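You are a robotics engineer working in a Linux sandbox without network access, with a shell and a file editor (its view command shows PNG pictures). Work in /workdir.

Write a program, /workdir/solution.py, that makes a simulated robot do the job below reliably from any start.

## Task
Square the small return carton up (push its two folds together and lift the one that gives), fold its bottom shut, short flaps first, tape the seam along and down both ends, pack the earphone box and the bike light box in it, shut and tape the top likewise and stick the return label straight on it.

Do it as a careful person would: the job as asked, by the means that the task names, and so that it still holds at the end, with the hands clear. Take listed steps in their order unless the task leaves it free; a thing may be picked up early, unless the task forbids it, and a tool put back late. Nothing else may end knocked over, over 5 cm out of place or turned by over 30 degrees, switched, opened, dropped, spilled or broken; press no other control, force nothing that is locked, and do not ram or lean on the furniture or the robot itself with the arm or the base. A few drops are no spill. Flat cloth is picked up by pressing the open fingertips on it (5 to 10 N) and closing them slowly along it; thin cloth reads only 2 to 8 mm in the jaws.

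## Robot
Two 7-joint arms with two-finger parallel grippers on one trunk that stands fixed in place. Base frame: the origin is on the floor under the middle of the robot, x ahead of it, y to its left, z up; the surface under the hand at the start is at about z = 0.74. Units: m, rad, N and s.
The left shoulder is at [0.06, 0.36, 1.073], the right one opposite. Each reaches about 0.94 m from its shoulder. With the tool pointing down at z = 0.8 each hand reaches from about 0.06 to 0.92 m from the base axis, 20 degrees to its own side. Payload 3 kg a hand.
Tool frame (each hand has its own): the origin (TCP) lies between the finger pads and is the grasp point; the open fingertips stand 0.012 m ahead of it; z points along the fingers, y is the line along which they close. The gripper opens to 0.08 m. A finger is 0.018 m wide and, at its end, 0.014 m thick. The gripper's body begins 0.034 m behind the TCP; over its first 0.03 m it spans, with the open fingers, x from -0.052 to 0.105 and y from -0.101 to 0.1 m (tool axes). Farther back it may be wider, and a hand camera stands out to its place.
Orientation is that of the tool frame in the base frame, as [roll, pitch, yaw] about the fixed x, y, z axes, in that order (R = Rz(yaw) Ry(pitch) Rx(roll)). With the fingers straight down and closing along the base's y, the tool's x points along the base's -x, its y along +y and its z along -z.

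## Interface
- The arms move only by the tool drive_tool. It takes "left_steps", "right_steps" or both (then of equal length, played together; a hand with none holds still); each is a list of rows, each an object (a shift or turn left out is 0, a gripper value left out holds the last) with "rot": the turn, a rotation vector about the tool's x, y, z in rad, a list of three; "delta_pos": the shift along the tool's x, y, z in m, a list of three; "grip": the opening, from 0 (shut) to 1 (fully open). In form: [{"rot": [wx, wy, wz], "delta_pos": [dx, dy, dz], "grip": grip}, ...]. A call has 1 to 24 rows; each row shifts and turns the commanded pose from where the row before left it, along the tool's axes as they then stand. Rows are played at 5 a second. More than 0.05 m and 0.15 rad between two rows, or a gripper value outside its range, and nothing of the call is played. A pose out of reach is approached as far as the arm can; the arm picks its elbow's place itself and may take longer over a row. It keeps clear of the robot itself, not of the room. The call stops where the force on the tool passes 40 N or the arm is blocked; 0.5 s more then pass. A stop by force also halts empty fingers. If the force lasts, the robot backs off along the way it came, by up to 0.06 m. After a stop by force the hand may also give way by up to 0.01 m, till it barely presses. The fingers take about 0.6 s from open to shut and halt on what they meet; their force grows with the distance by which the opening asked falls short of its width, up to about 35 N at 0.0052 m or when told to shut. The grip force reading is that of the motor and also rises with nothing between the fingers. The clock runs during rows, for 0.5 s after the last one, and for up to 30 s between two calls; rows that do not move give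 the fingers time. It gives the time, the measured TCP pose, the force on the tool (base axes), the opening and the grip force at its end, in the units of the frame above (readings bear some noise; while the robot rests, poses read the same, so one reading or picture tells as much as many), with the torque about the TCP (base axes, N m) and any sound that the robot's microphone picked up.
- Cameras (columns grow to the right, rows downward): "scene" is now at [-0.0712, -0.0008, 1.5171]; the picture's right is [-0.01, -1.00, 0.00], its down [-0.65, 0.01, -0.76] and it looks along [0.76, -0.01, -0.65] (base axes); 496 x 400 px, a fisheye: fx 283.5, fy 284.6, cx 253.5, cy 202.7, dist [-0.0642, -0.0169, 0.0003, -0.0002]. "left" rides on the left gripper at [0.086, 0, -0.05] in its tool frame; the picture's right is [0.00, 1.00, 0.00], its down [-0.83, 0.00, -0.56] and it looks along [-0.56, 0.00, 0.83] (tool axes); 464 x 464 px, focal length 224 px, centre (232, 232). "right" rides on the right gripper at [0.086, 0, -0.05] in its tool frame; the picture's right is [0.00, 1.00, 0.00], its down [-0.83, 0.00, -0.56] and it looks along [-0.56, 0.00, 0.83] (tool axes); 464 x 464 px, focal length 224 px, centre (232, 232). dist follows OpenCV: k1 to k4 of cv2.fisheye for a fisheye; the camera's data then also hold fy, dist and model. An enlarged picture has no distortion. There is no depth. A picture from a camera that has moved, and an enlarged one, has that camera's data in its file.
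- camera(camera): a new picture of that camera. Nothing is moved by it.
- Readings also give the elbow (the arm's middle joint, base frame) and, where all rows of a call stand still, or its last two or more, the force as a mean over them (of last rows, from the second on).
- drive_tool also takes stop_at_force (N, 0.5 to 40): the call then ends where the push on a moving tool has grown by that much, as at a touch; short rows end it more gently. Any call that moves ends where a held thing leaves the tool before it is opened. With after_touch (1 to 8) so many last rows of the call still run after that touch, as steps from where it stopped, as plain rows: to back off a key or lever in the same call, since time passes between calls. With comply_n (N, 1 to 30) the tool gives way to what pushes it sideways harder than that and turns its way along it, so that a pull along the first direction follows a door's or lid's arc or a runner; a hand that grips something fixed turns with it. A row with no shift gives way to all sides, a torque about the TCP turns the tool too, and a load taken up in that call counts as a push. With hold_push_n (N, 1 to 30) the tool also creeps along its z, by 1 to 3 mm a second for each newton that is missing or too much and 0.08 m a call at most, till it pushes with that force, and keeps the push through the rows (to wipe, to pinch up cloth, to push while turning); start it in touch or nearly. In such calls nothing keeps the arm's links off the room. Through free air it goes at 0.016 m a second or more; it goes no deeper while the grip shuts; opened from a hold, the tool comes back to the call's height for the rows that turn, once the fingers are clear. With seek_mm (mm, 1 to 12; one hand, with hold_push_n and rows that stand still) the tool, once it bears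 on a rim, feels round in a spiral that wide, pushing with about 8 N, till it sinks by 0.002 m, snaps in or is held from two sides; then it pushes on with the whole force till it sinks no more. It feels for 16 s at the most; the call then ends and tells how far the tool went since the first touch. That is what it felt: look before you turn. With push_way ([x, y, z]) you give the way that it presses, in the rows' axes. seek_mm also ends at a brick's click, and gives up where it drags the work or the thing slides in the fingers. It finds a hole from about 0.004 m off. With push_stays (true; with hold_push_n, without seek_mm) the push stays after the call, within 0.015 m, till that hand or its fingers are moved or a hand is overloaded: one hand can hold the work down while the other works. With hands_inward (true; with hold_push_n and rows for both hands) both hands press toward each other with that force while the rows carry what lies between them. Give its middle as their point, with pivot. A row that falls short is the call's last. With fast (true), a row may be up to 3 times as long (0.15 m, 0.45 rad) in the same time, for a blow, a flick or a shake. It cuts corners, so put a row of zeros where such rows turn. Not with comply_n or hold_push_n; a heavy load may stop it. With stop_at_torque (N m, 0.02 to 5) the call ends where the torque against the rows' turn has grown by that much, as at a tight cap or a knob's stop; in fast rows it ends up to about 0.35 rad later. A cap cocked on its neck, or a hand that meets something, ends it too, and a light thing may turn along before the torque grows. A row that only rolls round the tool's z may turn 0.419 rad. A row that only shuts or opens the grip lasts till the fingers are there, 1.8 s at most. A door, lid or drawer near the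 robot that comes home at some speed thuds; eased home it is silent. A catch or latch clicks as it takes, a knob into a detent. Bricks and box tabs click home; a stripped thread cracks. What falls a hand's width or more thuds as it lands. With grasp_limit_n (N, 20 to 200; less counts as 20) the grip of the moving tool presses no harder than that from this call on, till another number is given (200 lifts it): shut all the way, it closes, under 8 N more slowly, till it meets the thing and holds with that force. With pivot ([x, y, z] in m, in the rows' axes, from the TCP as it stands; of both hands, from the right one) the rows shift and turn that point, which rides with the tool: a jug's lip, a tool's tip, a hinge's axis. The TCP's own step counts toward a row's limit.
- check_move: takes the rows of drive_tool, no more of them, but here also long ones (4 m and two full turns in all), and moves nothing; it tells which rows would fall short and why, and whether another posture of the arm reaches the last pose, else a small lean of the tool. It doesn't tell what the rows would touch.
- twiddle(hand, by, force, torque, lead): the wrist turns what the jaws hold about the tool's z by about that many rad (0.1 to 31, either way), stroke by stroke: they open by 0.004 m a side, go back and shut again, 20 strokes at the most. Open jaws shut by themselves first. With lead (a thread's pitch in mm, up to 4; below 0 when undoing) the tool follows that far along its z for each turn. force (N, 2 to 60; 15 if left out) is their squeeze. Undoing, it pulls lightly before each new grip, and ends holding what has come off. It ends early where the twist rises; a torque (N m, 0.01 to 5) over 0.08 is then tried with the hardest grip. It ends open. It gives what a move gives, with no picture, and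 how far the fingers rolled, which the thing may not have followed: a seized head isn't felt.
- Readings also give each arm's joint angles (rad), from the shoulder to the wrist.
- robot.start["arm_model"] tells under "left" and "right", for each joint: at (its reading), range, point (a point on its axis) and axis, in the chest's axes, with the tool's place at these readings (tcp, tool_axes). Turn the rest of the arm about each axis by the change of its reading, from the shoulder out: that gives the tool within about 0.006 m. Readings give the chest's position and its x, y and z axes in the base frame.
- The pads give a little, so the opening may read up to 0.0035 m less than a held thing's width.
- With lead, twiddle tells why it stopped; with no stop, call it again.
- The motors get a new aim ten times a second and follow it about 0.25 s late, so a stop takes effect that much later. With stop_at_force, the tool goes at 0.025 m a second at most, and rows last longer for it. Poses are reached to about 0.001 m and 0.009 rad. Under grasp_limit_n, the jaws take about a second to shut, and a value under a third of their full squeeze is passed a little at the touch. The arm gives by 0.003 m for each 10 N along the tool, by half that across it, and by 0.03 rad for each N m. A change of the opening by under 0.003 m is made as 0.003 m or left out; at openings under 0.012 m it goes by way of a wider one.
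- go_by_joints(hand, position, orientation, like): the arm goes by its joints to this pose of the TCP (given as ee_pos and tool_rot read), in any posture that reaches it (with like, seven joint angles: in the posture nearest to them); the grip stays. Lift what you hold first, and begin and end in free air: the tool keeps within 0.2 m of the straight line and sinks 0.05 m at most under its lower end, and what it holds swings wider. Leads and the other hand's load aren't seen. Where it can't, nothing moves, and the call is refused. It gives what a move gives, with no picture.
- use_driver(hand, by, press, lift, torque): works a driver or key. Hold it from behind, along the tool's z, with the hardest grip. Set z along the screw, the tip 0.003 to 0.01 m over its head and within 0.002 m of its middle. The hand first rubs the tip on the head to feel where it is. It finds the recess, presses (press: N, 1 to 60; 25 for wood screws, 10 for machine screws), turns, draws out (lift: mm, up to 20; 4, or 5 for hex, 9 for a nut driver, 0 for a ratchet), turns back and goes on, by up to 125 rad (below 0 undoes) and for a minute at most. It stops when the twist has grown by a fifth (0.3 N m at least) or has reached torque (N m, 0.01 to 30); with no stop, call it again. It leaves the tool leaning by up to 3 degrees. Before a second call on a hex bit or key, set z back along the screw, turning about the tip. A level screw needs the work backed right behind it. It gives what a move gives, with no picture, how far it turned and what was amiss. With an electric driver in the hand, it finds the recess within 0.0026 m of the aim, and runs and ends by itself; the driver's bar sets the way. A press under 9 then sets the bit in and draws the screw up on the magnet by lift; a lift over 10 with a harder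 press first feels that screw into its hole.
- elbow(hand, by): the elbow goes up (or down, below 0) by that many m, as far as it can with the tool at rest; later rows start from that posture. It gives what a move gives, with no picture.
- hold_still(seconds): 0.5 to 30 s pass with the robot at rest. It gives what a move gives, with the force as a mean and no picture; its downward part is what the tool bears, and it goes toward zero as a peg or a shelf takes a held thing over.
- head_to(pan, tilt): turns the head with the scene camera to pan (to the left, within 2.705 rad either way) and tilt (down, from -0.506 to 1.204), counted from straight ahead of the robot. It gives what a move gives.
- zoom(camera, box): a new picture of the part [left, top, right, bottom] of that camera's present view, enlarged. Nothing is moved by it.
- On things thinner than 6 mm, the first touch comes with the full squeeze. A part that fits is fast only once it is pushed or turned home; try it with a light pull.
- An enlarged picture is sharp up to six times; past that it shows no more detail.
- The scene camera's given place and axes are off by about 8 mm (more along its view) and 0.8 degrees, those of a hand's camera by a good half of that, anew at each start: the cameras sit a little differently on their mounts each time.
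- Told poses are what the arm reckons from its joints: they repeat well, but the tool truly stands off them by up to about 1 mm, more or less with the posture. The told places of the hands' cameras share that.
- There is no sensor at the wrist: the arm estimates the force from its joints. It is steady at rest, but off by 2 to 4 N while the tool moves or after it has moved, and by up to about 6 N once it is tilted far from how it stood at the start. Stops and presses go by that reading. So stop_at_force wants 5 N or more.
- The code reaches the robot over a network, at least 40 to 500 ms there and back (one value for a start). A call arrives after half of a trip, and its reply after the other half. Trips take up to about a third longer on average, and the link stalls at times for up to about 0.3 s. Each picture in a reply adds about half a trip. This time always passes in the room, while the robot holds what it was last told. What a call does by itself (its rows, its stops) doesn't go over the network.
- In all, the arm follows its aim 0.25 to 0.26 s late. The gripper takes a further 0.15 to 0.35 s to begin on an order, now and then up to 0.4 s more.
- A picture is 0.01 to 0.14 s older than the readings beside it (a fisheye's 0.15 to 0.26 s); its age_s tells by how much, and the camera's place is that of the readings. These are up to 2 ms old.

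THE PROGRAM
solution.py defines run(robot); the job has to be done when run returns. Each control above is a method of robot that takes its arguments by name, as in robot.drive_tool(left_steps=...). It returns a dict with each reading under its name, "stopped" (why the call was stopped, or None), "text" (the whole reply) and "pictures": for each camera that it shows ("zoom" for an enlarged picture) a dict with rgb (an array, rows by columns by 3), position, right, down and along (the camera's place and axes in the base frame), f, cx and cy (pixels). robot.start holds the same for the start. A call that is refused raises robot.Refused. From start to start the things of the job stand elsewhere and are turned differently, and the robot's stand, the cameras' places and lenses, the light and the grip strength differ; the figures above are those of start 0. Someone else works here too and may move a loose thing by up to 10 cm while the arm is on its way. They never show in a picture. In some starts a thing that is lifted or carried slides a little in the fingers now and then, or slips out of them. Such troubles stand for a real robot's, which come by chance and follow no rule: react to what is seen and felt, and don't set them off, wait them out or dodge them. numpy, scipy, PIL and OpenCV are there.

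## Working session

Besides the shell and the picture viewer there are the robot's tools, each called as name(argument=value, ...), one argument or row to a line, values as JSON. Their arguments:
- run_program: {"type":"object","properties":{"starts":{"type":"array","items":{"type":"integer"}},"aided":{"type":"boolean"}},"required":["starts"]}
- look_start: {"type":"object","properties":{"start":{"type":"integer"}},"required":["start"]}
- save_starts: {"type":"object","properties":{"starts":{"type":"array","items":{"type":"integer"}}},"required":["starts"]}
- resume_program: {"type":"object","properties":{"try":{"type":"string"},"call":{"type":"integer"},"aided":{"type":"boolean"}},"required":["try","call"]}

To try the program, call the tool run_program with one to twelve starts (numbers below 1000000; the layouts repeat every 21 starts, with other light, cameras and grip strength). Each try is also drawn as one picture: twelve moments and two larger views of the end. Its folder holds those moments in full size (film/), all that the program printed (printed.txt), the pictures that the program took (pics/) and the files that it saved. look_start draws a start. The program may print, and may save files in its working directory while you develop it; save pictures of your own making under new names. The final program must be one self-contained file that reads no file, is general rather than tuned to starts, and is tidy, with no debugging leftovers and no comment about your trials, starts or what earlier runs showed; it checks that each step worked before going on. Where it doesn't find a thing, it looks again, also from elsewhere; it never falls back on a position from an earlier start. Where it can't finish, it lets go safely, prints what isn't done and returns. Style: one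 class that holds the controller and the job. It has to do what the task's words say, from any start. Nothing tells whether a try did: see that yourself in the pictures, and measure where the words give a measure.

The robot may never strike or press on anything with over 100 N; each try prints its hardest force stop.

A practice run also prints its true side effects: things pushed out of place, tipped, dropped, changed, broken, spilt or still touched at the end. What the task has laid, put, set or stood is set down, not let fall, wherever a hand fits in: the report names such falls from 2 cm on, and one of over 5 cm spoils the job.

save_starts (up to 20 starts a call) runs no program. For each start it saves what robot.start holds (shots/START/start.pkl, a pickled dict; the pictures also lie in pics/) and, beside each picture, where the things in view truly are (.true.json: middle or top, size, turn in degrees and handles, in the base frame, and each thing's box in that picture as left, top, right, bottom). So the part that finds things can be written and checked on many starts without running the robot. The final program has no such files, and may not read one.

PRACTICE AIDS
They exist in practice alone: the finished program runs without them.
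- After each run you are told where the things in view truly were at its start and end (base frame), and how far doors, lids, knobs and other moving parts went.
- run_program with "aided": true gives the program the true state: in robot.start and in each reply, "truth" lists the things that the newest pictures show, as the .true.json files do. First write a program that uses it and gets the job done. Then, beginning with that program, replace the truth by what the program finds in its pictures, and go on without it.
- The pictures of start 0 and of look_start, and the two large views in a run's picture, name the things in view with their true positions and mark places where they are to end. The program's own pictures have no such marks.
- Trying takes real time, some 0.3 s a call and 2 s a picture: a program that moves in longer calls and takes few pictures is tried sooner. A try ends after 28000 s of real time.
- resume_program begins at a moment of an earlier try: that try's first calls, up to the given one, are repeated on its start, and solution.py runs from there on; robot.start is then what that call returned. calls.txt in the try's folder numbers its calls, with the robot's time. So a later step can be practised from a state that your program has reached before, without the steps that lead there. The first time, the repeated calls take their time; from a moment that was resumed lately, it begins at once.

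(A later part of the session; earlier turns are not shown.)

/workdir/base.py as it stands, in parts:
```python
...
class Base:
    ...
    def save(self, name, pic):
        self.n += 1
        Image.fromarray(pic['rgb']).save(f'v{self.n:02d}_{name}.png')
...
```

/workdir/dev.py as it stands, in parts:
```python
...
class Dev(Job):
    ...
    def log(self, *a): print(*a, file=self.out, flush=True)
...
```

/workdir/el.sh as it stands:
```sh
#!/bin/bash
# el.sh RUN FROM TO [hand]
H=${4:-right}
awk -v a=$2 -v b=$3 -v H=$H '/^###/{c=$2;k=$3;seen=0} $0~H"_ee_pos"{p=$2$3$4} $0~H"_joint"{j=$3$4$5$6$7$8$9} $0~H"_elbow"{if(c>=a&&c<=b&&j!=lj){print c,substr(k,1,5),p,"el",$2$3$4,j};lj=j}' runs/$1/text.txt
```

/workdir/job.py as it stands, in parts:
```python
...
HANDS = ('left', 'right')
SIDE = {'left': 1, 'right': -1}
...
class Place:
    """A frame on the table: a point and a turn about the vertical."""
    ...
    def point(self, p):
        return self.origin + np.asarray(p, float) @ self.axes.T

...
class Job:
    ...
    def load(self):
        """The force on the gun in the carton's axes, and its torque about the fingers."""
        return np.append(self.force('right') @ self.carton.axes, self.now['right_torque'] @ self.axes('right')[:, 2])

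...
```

```bash
cd /workdir && cat > looks.py <<'E'
import json, glob, os, numpy as np
from PIL import Image
def looks(run):
    out=[]
    for l in open(f'/workdir/runs/{run}/looks.txt'):
        r=json.loads(l); r['run']=run; r['files']={}
        for cam,i in r['ids'].items():
            f=glob.glob(f'/workdir/runs/{run}/pics/{i:03d}_*.png'); r['files'][cam]=f[0] if f else None
        out.append(r)
    return out
def raw(f):
    d=json.load(open(f.replace('.png','.json'))); d['rgb']=np.array(Image.open(f).convert('RGB')); return d
RUNS=sorted(os.path.basename(os.path.dirname(p)) for p in glob.glob('/workdir/runs/*/looks.txt'))
def pick(tag,runs=None): return [r for run in runs or RUNS for r in looks(run) if r['tag'].startswith(tag)]
def sheet(files,cols,out='/workdir/tmp/m.png',size=None):
    ims=[Image.fromarray(f) if isinstance(f,np.ndarray) else Image.open(f).convert('RGB') for f in files]
    if size: ims=[i.resize((size,int(size*i.height/i.width)),Image.LANCZOS) for i in ims]
    w=max(i.width for i in ims); h=max(i.height for i in ims)
    W=Image.new('RGB',(w*cols,h*-(-len(ims)//cols)))
    for k,i in enumerate(ims): W.paste(i,(k%cols*w,k//cols*h))
    W.save(out)
E
python3 - <<'E'
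from looks import *
L=looks('060_start9'); print([(r['tag'],list(r['ids'].values())[0]) for r in L])
print(sum(f is None for r in L for f in r['files'].values()))
o=[r for r in L if r['tag'] in('gun high','gun gripped','over')]
sheet([r['files']['right'] for r in o],3)
E
./el.sh 060_start0 195 250 | cut -c1-130; ./el.sh 060_start16 648 670 | cut -c1-130
```

```text
[('park', 3), ('survey 0', 6), ('survey 1', 7), ('survey 2', 8), ('box earphone box', 18), ('boxnear earphone box', 21), ('box bike light box', 34), ('boxnear bike light box', 37), ('flat scene', 57), ('flat 90', 59), ('flat 130', 62), ('flat scene', 76), ('flat 90', 78), ('flat 130', 81), ('tube scene', 105), ('tube 90', 107), ('tube 130', 110), ('carton short1 scene', 131), ('carton short1 90', 133), ('carton short1 130', 136), ('carton long1 scene', 160), ('carton long1 90', 162), ('carton long1 130', 165), ('carton tape1 scene', 192), ('carton tape1 90', 194), ('carton tape1 130', 197), ('gun high', 204), ('gun low', 206), ('gun gripped', 210), ('over', 216), ('carton turn scene', 264), ('carton turn 90', 266), ('carton turn 130', 269), ('carton spread scene', 291), ('carton spread 90', 293), ('carton spread 130', 296), ('carton pack scene', 312), ('carton pack 90', 314), ('carton pack 130', 317), ('box earphone box', 322), ('boxnear earphone box', 325), ('entering', 331), ('inside', 334), ('packed', 338), ('carton pack scene', 344), ('carton pack 90', 346), ('carton pack 130', 349), ('box bike light box', 354), ('boxnear bike light box', 357), ('entering', 363), ('inside', 366), ('packed', 370), ('carton short2 scene', 378), ('carton short2 90', 380), ('carton short2 130', 383), ('carton long2 scene', 407), ('carton long2 90', 409), ('carton long2 130', 412), ('carton tape2 scene', 440), ('carton tape2 90',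 442), ('carton tape2 130', 445), ('gun high', 452), ('gun low', 454), ('gun gripped', 458), ('over', 464)]
56
195 drive [0.4858,-0.1033,1.1596] el [0.024,-0.3631,1.3981] [0.396,-0.358,0.129,2.302,0.077,0.913,-0.084]
199 drive [0.4855,-0.1036,1.1598] el [0.024,-0.3631,1.3981] [0.396,-0.36,0.129,2.302,0.077,0.915,-0.084]
201 drive [0.5,-0.3009,1.1604] el [0.025,-0.367,1.3978] [0.155,-0.365,-0.019,2.225,-0.005,1.279,0.138]
202 go_by [0.4996,-0.3004,1.1597] el [0.027,-0.38,1.3969] [0.278,-0.37,-0.124,2.227,-0.045,1.279,0.173]
203 drive [0.6753,-0.3578,0.9489] el [0.2431,-0.342,1.3432] [0.183,0.346,-0.192,1.943,0.087,0.86,0.07]
205 drive [0.6759,-0.3576,0.8594] el [0.282,-0.3321,1.3109] [0.199,0.503,-0.202,1.967,0.157,0.686,0.024]
207 drive [0.6757,-0.3576,0.7691] el [0.3231,-0.3299,1.265] [0.164,0.691,-0.155,1.929,0.201,0.534,-0.005]
208 drive [0.6757,-0.3575,0.7695] el [0.323,-0.3289,1.265] [0.166,0.691,-0.157,1.927,0.197,0.539,-0.002]
211 drive [0.6622,-0.3463,0.9408] el [0.289,-0.4249,1.2972] [-0.276,0.56,-0.005,1.822,1.14,1.482,0.456]
212 drive [0.6619,-0.3456,0.9706] el [0.276,-0.422,1.3099] [-0.278,0.506,-0.005,1.831,1.133,1.499,0.497]
213 drive [0.6618,-0.3458,1.0611] el [0.2429,-0.414,1.3381] [-0.286,0.368,-0.005,1.815,1.122,1.573,0.632]
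215 drive [0.8113,-0.0575,1.1434] el [0.3091,-0.3319,1.2829] [0.031,0.623,0.244,1.417,1.703,1.028,1.037]
218 drive [0.7847,-0.0494,1.0492] el [0.3181,-0.3299,1.2711] [0.04,0.672,0.234,1.555,1.805,1.072,0.726]
219 drive [0.7674,-0.045,1.0494] el [0.3078,-0.3309,1.2828] [0.037,0.623,0.248,1.632,1.834,1.065,0.658]
220 drive [0.7663,-0.0448,1.0495] el [0.308,-0.3309,1.284] [0.037,0.62,0.248,1.637,1.836,1.065,0.653]
221 drive [0.7649,-0.0444,1.0495] el [0.307,-0.3311,1.2849] [0.037,0.616,0.25,1.642,1.84,1.065,0.649]
222 drive [0.7647,-0.0445,1.0728] el [0.2989,-0.3311,1.294] [0.035,0.579,0.251,1.644,1.826,1.054,0.693]
223 drive [0.7641,-0.0446,1.0967] el [0.2911,-0.3311,1.3019] [0.035,0.543,0.255,1.644,1.815,1.044,0.73]
224 drive [0.7628,-0.0422,1.1161] el [0.2851,-0.3311,1.3079] [0.035,0.518,0.26,1.639,1.805,1.037,0.785]
225 drive [0.772,-0.0456,1.1223] el [0.289,-0.332,1.304] [0.03,0.536,0.26,1.599,1.785,1.04,0.922]
226 drive [0.7715,-0.0453,1.1187] el [0.29,-0.332,1.3032] [0.028,0.541,0.26,1.602,1.791,1.042,0.911]
228 drive [0.7625,-0.0428,1.1155] el [0.2852,-0.332,1.3082] [0.024,0.518,0.271,1.642,1.806,1.037,0.963]
229 drive [0.7513,-0.0389,1.1112] el [0.2789,-0.3319,1.314] [0.021,0.494,0.283,1.689,1.827,1.03,1.012]
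230 drive [0.7516,-0.0389,1.1111] el [0.2789,-0.3319,1.314] [0.021,0.494,0.283,1.689,1.826,1.03,1.016]
231 drive [0.7514,-0.0386,1.111] el [0.2789,-0.3319,1.314] [0.021,0.494,0.283,1.689,1.826,1.028,1.018]
232 drive [0.751,-0.0386,1.1111] el [0.2789,-0.3319,1.314] [0.023,0.494,0.283,1.688,1.826,1.028,1.016]
234 drive [0.7069,-0.0248,1.1156] el [0.25,-0.331,1.3369] [0.023,0.382,0.311,1.845,1.897,1.026,0.874]
235 drive [0.6627,-0.0104,1.1186] el [0.2188,-0.3281,1.356] [0.033,0.274,0.337,1.984,1.969,1.019,0.747]
236 drive [0.6184,0.0028,1.1204] el [0.1879,-0.324,1.3711] [0.051,0.171,0.361,2.114,2.046,1.014,0.625]
237 drive [0.5838,0.0141,1.1207] el [0.1639,-0.322,1.38] [0.068,0.096,0.382,2.204,2.11,1.012,0.572]
238 drive [0.5532,0.0239,1.1205] el [0.1418,-0.3201,1.387] [0.089,0.03,0.403,2.279,2.169,1.007,0.548]
239 drive [0.4644,0.0517,1.1115] el [0.0831,-0.3179,1.396] [0.161,-0.136,0.48,2.471,2.361,0.99,0.051]
240 drive [0.3864,0.0761,1.0572] el [0.0718,-0.31,1.3962] [0.215,-0.145,0.592,2.618,2.597,1.035,-0.6]
241 drive [0.3387,0.091,0.9734] el [0.139,-0.289,1.382] [0.243,0.089,0.646,2.672,2.731,1.185,-1.351]
242 drive [0.3304,0.094,0.8887] el [0.231,-0.262,1.334] [0.309,0.414,0.531,2.615,2.672,1.333,-1.925]
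243 drive [0.3359,0.0921,0.8889] el [0.2318,-0.2628,1.3331] [0.304,0.414,0.522,2.608,2.658,1.328,-1.918]
245 drive [0.3364,0.0916,0.889] el [0.2309,-0.263,1.3339] [0.304,0.414,0.522,2.609,2.658,1.328,-1.916]
246 drive [0.3367,0.0918,0.8648] el [0.2539,-0.2559,1.3151] [0.316,0.504,0.489,2.578,2.628,1.361,-1.962]
247 drive [0.3367,0.0919,0.842] el [0.272,-0.249,1.2949] [0.328,0.586,0.457,2.545,2.601,1.391,-2.002]
248 drive [0.3665,0.0821,0.9987] el [0.122,-0.2981,1.388] [0.129,0.019,0.705,2.646,2.667,1.127,-0.714]
249 drive [0.4239,0.0646,1.1427] el [0.0269,-0.3188,1.395] [0.14,-0.297,0.586,2.522,2.429,0.937,0.339]
649 drive [0.4997,-0.3009,1.16] el [0.0261,-0.3859,1.397] [0.33,-0.375,-0.171,2.231,-0.065,1.278,0.19]
650 drive [0.5986,-0.5287,0.9658] el [0.1989,-0.3731,1.3678] [0.213,0.202,-0.529,2.131,0.141,0.838,-2.044]
653 go_by [0.5569,-0.5109,0.9006] el [0.1919,-0.374,1.371] [0.024,0.166,-0.206,2.445,1.443,0.157,-3.211]
656 drive [0.5997,-0.5072,0.8191] el [0.2759,-0.377,1.3181] [-0.024,0.469,-0.14,2.197,1.803,0.171,-3.534]
657 drive [0.6093,-0.5072,0.8193] el [0.279,-0.376,1.3151] [-0.024,0.485,-0.134,2.175,1.766,0.168,-3.492]
659 drive [0.6127,-0.5069,0.8381] el [0.2691,-0.375,1.3239] [-0.019,0.442,-0.134,2.199,1.656,0.159,-3.382]
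661 drive [0.623,-0.5058,0.8483] el [0.2661,-0.3729,1.326] [-0.009,0.433,-0.141,2.194,1.562,0.157,-3.283]
663 drive [0.5976,-0.5079,0.8346] el [0.2639,-0.3758,1.3271] [-0.024,0.424,-0.138,2.231,1.726,0.162,-3.464]
665 drive [0.5413,-0.5116,0.985] el [0.102,-0.3799,1.396] [-0.035,-0.119,-0.22,2.604,0.721,0.211,-2.578]
668 go_by [0.6682,0.0314,0.9856] el [0.238,-0.2119,1.3039] [0.719,0.532,-0.075,1.616,-0.593,0.869,-0.044]Traceback (most recent call last):
    fp.seek(0)
    ^^^^^^^
AttributeError: 'NoneType' object has no attribute 'seek'

During handling of the above exception, another exception occurred:

Traceback (most recent call last):
  File "<stdin>", line 5, in <module>
  File "/workdir/looks.py", line 16, in sheet
    ims=[Image.fromarray(f) if isinstance(f,np.ndarray) else Image.open(f).convert('RGB') for f in files]
                                                             ~~~~~~~~~~^^^
AttributeError: 'NoneType' object has no attribute 'read'
```

View /workdir/tmp/m.png

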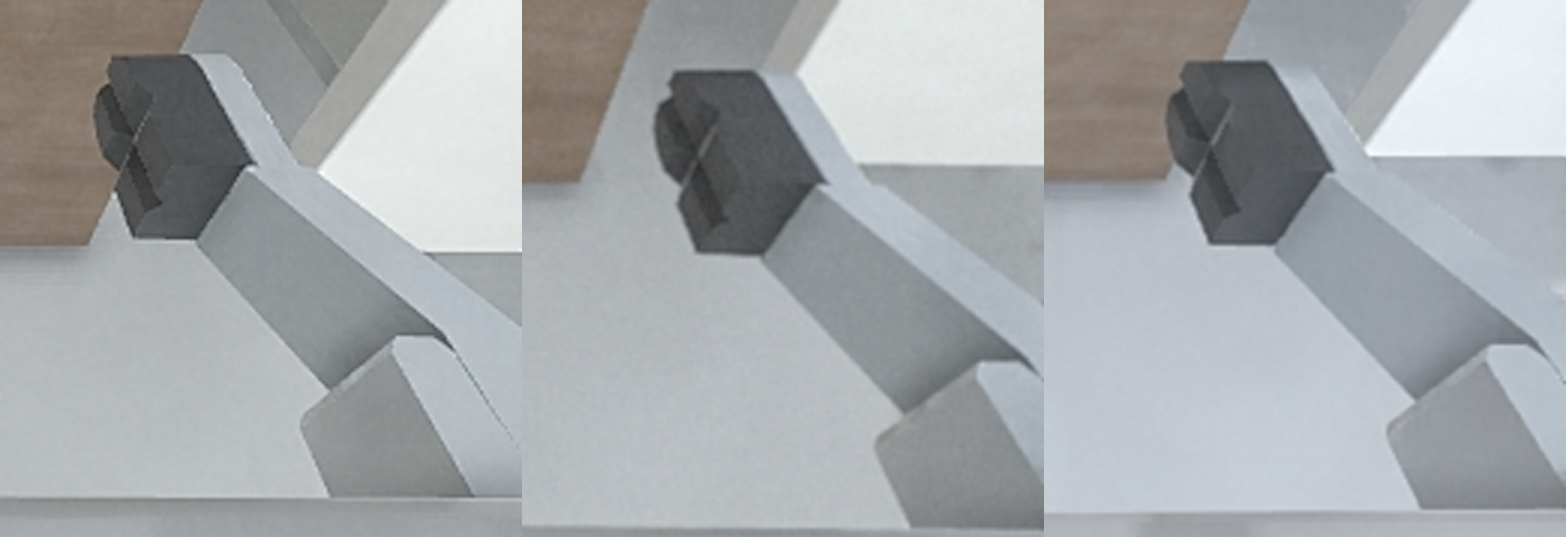

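```bash
cd /workdir && for s in 0 9 16 18; do echo $s $(ls runs/060_start$s/pics/*.png | wc -l) $(ls runs/060_start$s/pics/*.png | tail -3); done; python3 - <<'E'
from looks import *
for run in ('060_start9','060_start0'):
    print(run,[(r['tag'],r['ids']) for r in looks(run) if None in r['files'].values()][:8], len([r for r in looks(run) if None in r['files'].values()]))
E
ls runs/060_start9/pics | sed -n 1,400p | grep png | tr '\n' ' ' | tail -c 700; du -sh runs; df -h /workdir | tail -1; grep -n "^### 6[67][0-9]" -A14 runs/060_start16/text.txt | grep "###\|right_elbow" | tail -12 | cut -c1-150
```

```text
0 204 runs/060_start0/pics/574_right.png runs/060_start0/pics/575_scene.png runs/060_start0/pics/577_scene.png
9 181 runs/060_start9/pics/490_right.png runs/060_start9/pics/491_scene.png runs/060_start9/pics/545_scene.png
16 259 runs/060_start16/pics/703_right.png runs/060_start16/pics/704_scene.png runs/060_start16/pics/706_scene.png
18 86 runs/060_start18/pics/225_right.png runs/060_start18/pics/227_right.png runs/060_start18/pics/229_scene.png
060_start9 [('box earphone box', {'left': 18}), ('boxnear earphone box', {'left': 21}), ('box bike light box', {'left': 34}), ('boxnear bike light box', {'left': 37}), ('flat 130', {'left': 62, 'right': 63}), ('flat scene', {'scene': 76}), ('flat 90', {'left': 78, 'right': 79}), ('flat 130', {'left': 81, 'right': 82})] 46
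060_start0 [('box earphone box', {'left': 19}), ('boxnear earphone box', {'left': 22}), ('box bike light box', {'left': 35}), ('boxnear bike light box', {'left': 38}), ('flat scene', {'scene': 74}), ('flat 90', {'left': 76, 'right': 77}), ('flat 130', {'left': 79, 'right': 80}), ('tube scene', {'scene': 104})] 48
 373_right.png 375_left.png 376_right.png 377_scene.png 378_scene.png 380_left.png 381_scene.png 383_left.png 389_left.png 390_scene.png 392_left.png 393_scene.png 396_left.png 397_scene.png 401_scene.png 404_zoom.png 406_left.png 407_right.png 409_left.png 410_right.png 411_scene.png 415_scene.png 419_scene.png 421_scene.png 423_scene.png 425_scene.png 428_scene.png 431_scene.png 433_zoom.png 435_left.png 436_right.png 438_left.png 439_right.png 440_scene.png 446_scene.png 456_scene.png 462_scene.png 466_zoom.png 468_left.png 469_right.png 471_left.png 472_right.png 473_scene.png 478_right.png 480_right.png 483_scene.png 484_right.png 488_scene.png 490_right.png 491_scene.png 545_scene.png 1.1G	runs
/dev/vda        252G  2.5G   79G   4% /
10177:### 667 camera {'camera': 'scene'} 
10179:### 668 go_by_joints {'hand': 'right', 'position': [0.667857489072009, 0.031052917360707335, 0.9854941039758229], 'orientation': [-2.61799387792
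10200:### 669 camera {'camera': 'right'} 
10202:### 670 camera {'camera': 'scene'} 
10204:### 671 drive_tool {'right_steps': 3} 
10226:### 672 drive_tool {'right_steps': 15} 
10248:### 673 drive_tool {'right_steps': 15} 
10272:### 674 zoom {'camera': 'scene', 'box': [215, 165, 305, 255]} 
10274:### 675 camera {'camera': 'right'} 
10276:### 676 camera {'camera': 'scene'} 
10278:### 677 drive_tool {'left_steps': 14} 
10301:### 678 camera {'camera': 'scene'} 
```

```bash
cd /workdir && python3 - <<'E'
s=open('looks.py').read()
s=s.replace("    out=[]\n","""    out=[]
    calls=[int(l.split()[1]) for l in open(f'/workdir/runs/{run}/text.txt') if l.startswith('###') and l.split()[2] in ('camera','zoom')]
    fs=sorted((f for f in glob.glob(f'/workdir/runs/{run}/pics/*.png') if '/000_' not in f),key=lambda f:int(os.path.basename(f).split('_')[0]))
    assert len(fs)==len(calls),(run,len(fs),len(calls))
    name=dict(zip(calls,fs))
""",1).replace("f=glob.glob(f'/workdir/runs/{run}/pics/{i:03d}_*.png'); r['files'][cam]=f[0] if f else None","r['files'][cam]=name[i]")
open('looks.py','w').write(s)
E
python3 - <<'E'
from looks import *
for run in RUNS: looks(run)
o=[r for r in looks('060_start9') if r['tag'] in('gun high','gun gripped','over')]
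sheet([r['files']['right'] for r in o],3)
E
./el.sh 060_start16 591 650 | awk -F'el \\[' '{split($2,a,","); if(a[2]<-0.42)print}' | cut -c1-130; sed -n 8,22p runs/060_start9/calls.txt
```

```text
8 5.3 s zoom
9 5.5 s camera
10 5.7 s camera
11 5.9 s camera
12 6.1 s zoom
13 6.3 s zoom
14 6.4 s zoom
15 7.7 s hold_still
16 7.8 s camera
17 13.7 s drive_tool
18 13.8 s camera
19 14.0 s camera
20 15.5 s drive_tool
21 15.6 s camera
22 17.1 s drive_tool
```

View /workdir/tmp/m.png

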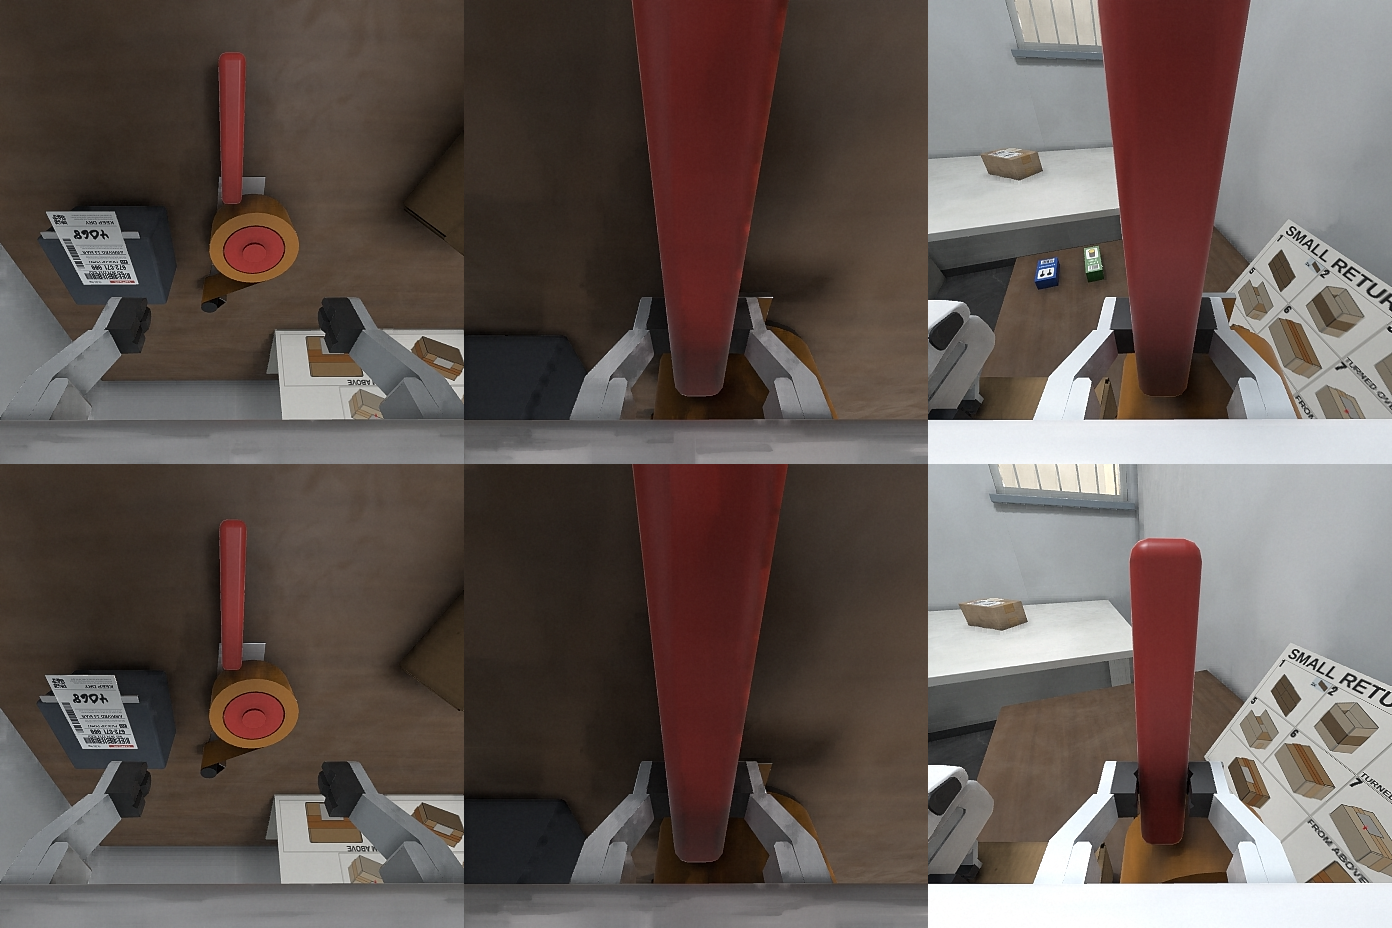

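```bash
cd /workdir; python3 - <<'E'
from looks import *
L=looks('060_start0'); F=[]
for tag in ('tube','carton short1','carton long1','carton tape1'):
    for az in (' 90',' 130'):
        r=[r for r in L if r['tag']==tag+az][0]; F+=[r['files']['left'],r['files']['right']]
sheet(F,4,size=380)
E
./el.sh 060_start16 668 680 | cut -c1-130;./el.sh 060_start0 540 550 | cut -c1-130
```

```text
668 go_by [0.6682,0.0314,0.9856] el [0.238,-0.2119,1.3039] [0.719,0.532,-0.075,1.616,-0.593,0.869,-0.044]
671 drive [0.6681,0.0314,0.9356] el [0.2502,-0.202,1.287] [0.724,0.604,-0.087,1.632,-0.623,0.798,0.019]
672 drive [0.6422,0.0454,0.9] el [0.2471,-0.1912,1.281] [0.764,0.628,-0.094,1.681,-0.66,0.754,0.108]
673 drive [0.6326,0.0513,0.8622] el [0.2532,-0.18,1.2658] [0.784,0.684,-0.105,1.686,-0.686,0.709,0.169]
677 drive [0.6327,0.0514,0.862] el [0.2532,-0.18,1.2658] [0.784,0.686,-0.103,1.686,-0.686,0.709,0.169]
540 go_by [0.6641,0.0289,0.9853] el [0.2391,-0.227,1.3111] [0.634,0.497,0.014,1.679,-0.663,0.806,-0.086]
543 drive [0.6645,0.0288,0.936] el [0.2522,-0.217,1.295] [0.642,0.569,-0.005,1.693,-0.705,0.73,-0.023]
544 drive [0.6377,0.0404,0.8994] el [0.2498,-0.2059,1.29] [0.686,0.59,-0.019,1.749,-0.754,0.686,0.077]
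545 drive [0.6269,0.0448,0.8619] el [0.2561,-0.195,1.276] [0.71,0.646,-0.038,1.758,-0.794,0.639,0.15]
549 drive [0.6269,0.0449,0.8618] el [0.2561,-0.195,1.276] [0.71,0.646,-0.037,1.758,-0.794,0.641,0.148]
```

View /workdir/tmp/m.png

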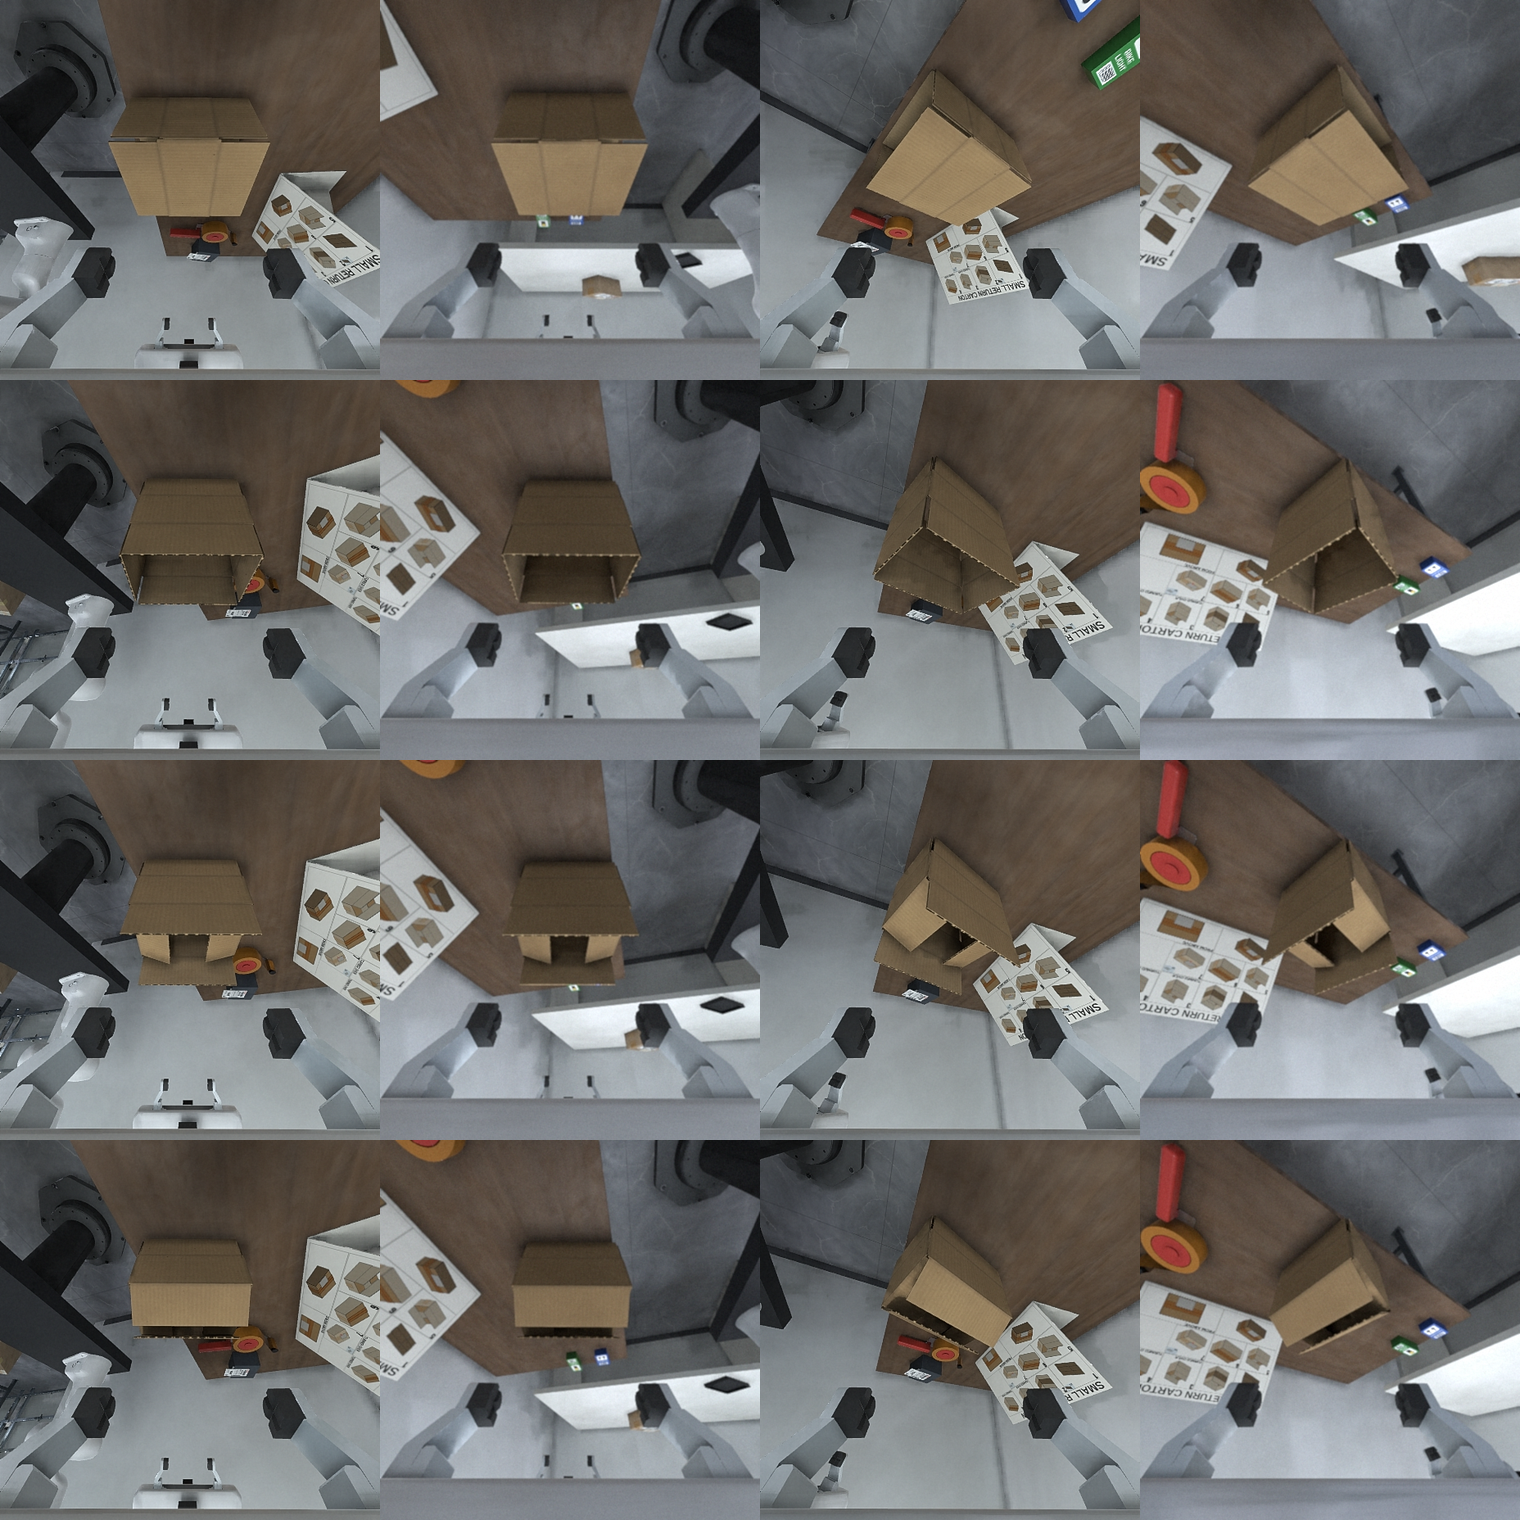

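```bash
cd /workdir && python3 - <<'E'
from looks import *
import cv2
F=[]
for run,tag in (('060_start0','carton short1 130'),('060_start4','carton pack 130'),('060_start6','carton turn 130'),('060_start16','carton long2 130')):
    r=[r for r in looks(run) if r['tag']==tag][0]
    a=raw(r['files']['left'])['rgb'][40:320,90:370].astype(np.float32)
    b=cv2.GaussianBlur(a,(0,0),.8)+4
    R,G,B=np.log(b).transpose(2,0,1)
    g=lambda x,lo,hi:np.repeat((np.clip((x-lo)/(hi-lo),0,1)*255).astype(np.uint8)[...,None],3,2)
    F+=[a.astype(np.uint8),g(G-B,-.1,.7),g((G-B)-.6*(R-G),-.1,.5),g(np.log(b.mean(2)),3,5.5)]
sheet(F,4,size=380)
E
```

```text
(no output)
```

View /workdir/tmp/m.png

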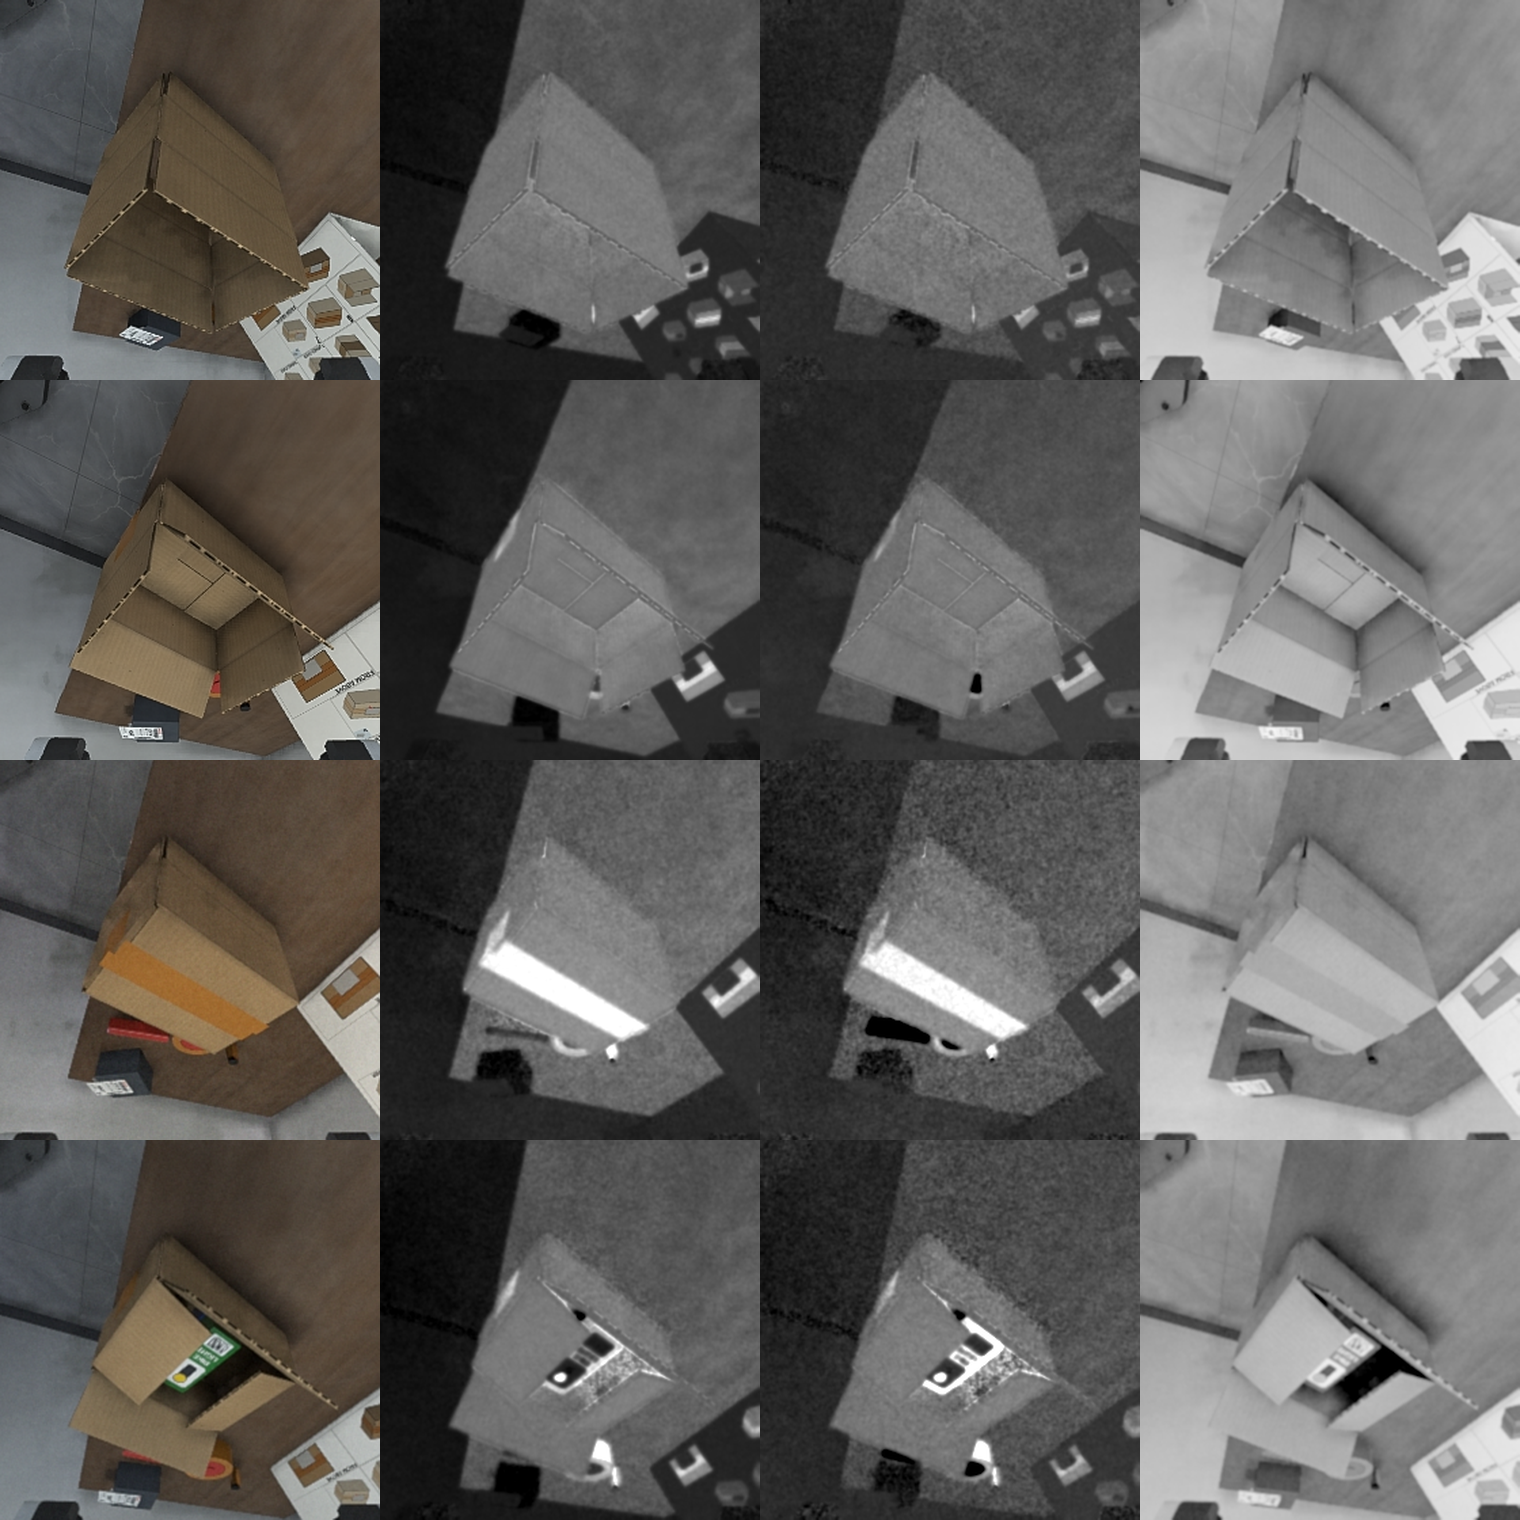

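```bash
cd /workdir && python3 - <<'E'
from looks import *
import cv2
from job import *
np.set_printoptions(precision=2,suppress=True,linewidth=200)
def proj(p,P):
    A=np.array([p['right'],p['down'],p['along']]).T; l=(P-np.array(p['position']))@A
    return np.array([p['cx'],p['cy']])-.5+p['f']*l[...,:2]/l[...,2:]
def col(p,P):
    uv=proj(p,P).round().astype(int); ok=(uv>=0).all(1)&(uv[:,0]<p['rgb'].shape[1])&(uv[:,1]<290)
    b=np.log(cv2.GaussianBlur(p['rgb'].astype(np.float32),(0,0),1.5)+2)[uv[ok,1],uv[ok,0]]
    return np.median(b[:,1]-b[:,2]),np.median(b[:,0]-b[:,1]),np.exp(np.median(b[:,1]))
for run in RUNS:
    L=looks(run)
    for h in HANDS:
        T=[];K=[]
        for r in L:
            if r['tag'].startswith('carton') and r['tag'].endswith(' 90'):
                p=raw(r['files'][h]); c=Place(*r['carton'][:2],r['carton'][3]); s=SIDE[h]
                T.append(col(p,c.point([[x,s*y,.74] for x in np.linspace(-.03,.12,8) for y in (.12,.14,.16)])))
                if r['long']==0 or r['rim']>.9: K.append(col(p,c.point([[x,s*.079,r['rim']-z] for x in np.linspace(-.08,.08,8) for z in (.02,.04,.06)])))
        T,K=np.array(T),np.array(K)
        print(run[4:],h[0],'table GB',T[:,0].min().round(2),T[:,0].max().round(2),'RG',T[:,1].min().round(2),T[:,1].max().round(2),'G',T[:,2].min().round(),T[:,2].max().round(),'| kraft GB',K[:,0].min().round(2),K[:,0].max().round(2),'RG',K[:,1].min().round(2),K[:,1].max().round(2),'G',K[:,2].min().round(),K[:,2].max().round())
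# told camera pose in tool frame
from scipy.spatial.transform import Rotation as R
for r in looks('060_start0')[::6]:
    for h in HANDS:
        if h in r['files']:
            p=raw(r['files'][h]); A=R.from_euler('xyz',r['now'][h+'_tool_rot']).as_matrix()
            print(r['tag'],h,((np.array(p['position'])-r['now'][h+'_ee_pos'])@A*1000).round(1),(np.array(p['along'])@A*1000).round(1),(np.array(p['right'])@A*1000).round(1))
E
```

```text
start0 l table GB 0.16 0.19 RG 0.15 0.16 G 55.0 69.0 | kraft GB 0.29 0.3 RG 0.17 0.18 G 72.0 86.0
start0 r table GB 0.12 0.14 RG 0.13 0.16 G 65.0 92.0 | kraft GB 0.29 0.3 RG 0.18 0.19 G 62.0 71.0
start13 l table GB 0.21 0.22 RG 0.21 0.22 G 62.0 62.0 | kraft GB 0.33 0.34 RG 0.21 0.22 G 86.0 89.0
start13 r table GB 0.15 0.16 RG 0.15 0.16 G 69.0 79.0 | kraft GB 0.32 0.32 RG 0.18 0.19 G 62.0 69.0
start16 l table GB 0.16 0.3 RG 0.14 0.16 G 57.0 126.0 | kraft GB 0.28 0.29 RG 0.16 0.17 G 67.0 81.0
start16 r table GB -0.01 0.2 RG -0.0 0.2 G 53.0 88.0 | kraft GB 0.33 0.34 RG 0.22 0.23 G 54.0 63.0
start18 l table GB 0.18 0.19 RG 0.2 0.2 G 54.0 60.0 | kraft GB 0.32 0.32 RG 0.22 0.22 G 67.0 73.0
start18 r table GB 0.13 0.14 RG 0.15 0.16 G 61.0 64.0 | kraft GB 0.31 0.32 RG 0.2 0.2 G 48.0 52.0
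start2 l table GB 0.21 0.23 RG 0.18 0.19 G 43.0 54.0 | kraft GB 0.34 0.35 RG 0.18 0.19 G 60.0 72.0
start2 r table GB 0.15 0.18 RG 0.16 0.19 G 54.0 80.0 | kraft GB 0.33 0.34 RG 0.21 0.21 G 60.0 65.0
start4 l table GB 0.2 0.3 RG 0.17 0.18 G 52.0 107.0 | kraft GB 0.3 0.32 RG 0.17 0.18 G 72.0 117.0
start4 r table GB 0.06 0.3 RG -0.01 0.23 G 40.0 96.0 | kraft GB 0.39 0.44 RG 0.19 0.23 G 50.0 115.0
start6 l table GB 0.22 0.34 RG 0.19 0.21 G 49.0 125.0 | kraft GB 0.33 0.34 RG 0.19 0.22 G 70.0 125.0
start6 r table GB 0.02 0.2 RG -0.02 0.17 G 52.0 89.0 | kraft GB 0.32 0.34 RG 0.16 0.18 G 55.0 102.0
start9 l table GB 0.11 0.13 RG 0.13 0.14 G 56.0 67.0 | kraft GB 0.26 0.27 RG 0.16 0.16 G 72.0 81.0
start9 r table GB 0.13 0.17 RG 0.16 0.18 G 51.0 81.0 | kraft GB 0.33 0.34 RG 0.21 0.22 G 53.0 63.0
park left [ 88.1  -1.2 -49.4] [-561.8   -0.8  827.3] [  -0.  1000.     0.9]
park right [ 86.    0.1 -49.3] [-561.8   -2.   827.2] [  -1.2 1000.     1.6]
box bike light box left [ 88.   -1.  -49.6] [-562.1    0.   827. ] [   0.1 1000.     0. ]
flat 90 left [ 88.2  -0.8 -49.5] [-563.4   -0.5  826.1] [  -0.6 1000.     0.3]
flat 90 right [ 86.    0.5 -49.8] [-561.7   -0.1  827.4] [  -0.8 1000.    -0.4]
carton short1 90 left [ 87.8  -0.9 -49.6] [-563.1    0.1  826.5] [  -0.7 1000.1   -0.7]
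carton short1 90 right [ 86.2   0.6 -49.4] [-560.8    0.2  827.9] [  -0.2 1000.    -0.4]
carton tape1 90 left [ 87.8  -0.9 -49.5] [-562.3   -0.1  826.9] [  -0.1 1000.1    0. ]
carton tape1 90 right [ 86.4   0.4 -49.4] [-561.3    0.6  827.6] [  -1.  1000.    -1.4]
inside left [ 88.3  -0.8 -49.7] [-562.6    0.1  826.7] [  -0.2 1000.    -0.3]
boxnear bike light box left [ 88.1  -0.6 -49.8] [-563.3   -1.   826.3] [  -0.7 1000.     0.8]
carton short2 130 left [ 88.2  -0.9 -50. ] [-562.7   -1.2  826.6] [  -1.1 1000.1    0.7]
carton short2 130 right [ 86.3   0.5 -49.8] [-560.9   -0.1  827.9] [  -0.8 1000.1   -0.3]
carton tape2 130 left [ 87.6  -0.3 -49.6] [-561.8   -2.6  827.3] [  -1.8 1000.     2. ]
carton tape2 130 right [ 86.3   0.3 -49.2] [-562.3   -0.4  826.9] [   0.2 1000.     0.5]
carton label 90 left [ 88.2  -0.9 -49.5] [-562.9   -1.2  826.6] [  -1.  1000.     0.9]
carton label 90 right [ 86.3   0.4 -49.3] [-562.4   -0.2  826.8] [   0.1 1000.1    0.2]
```

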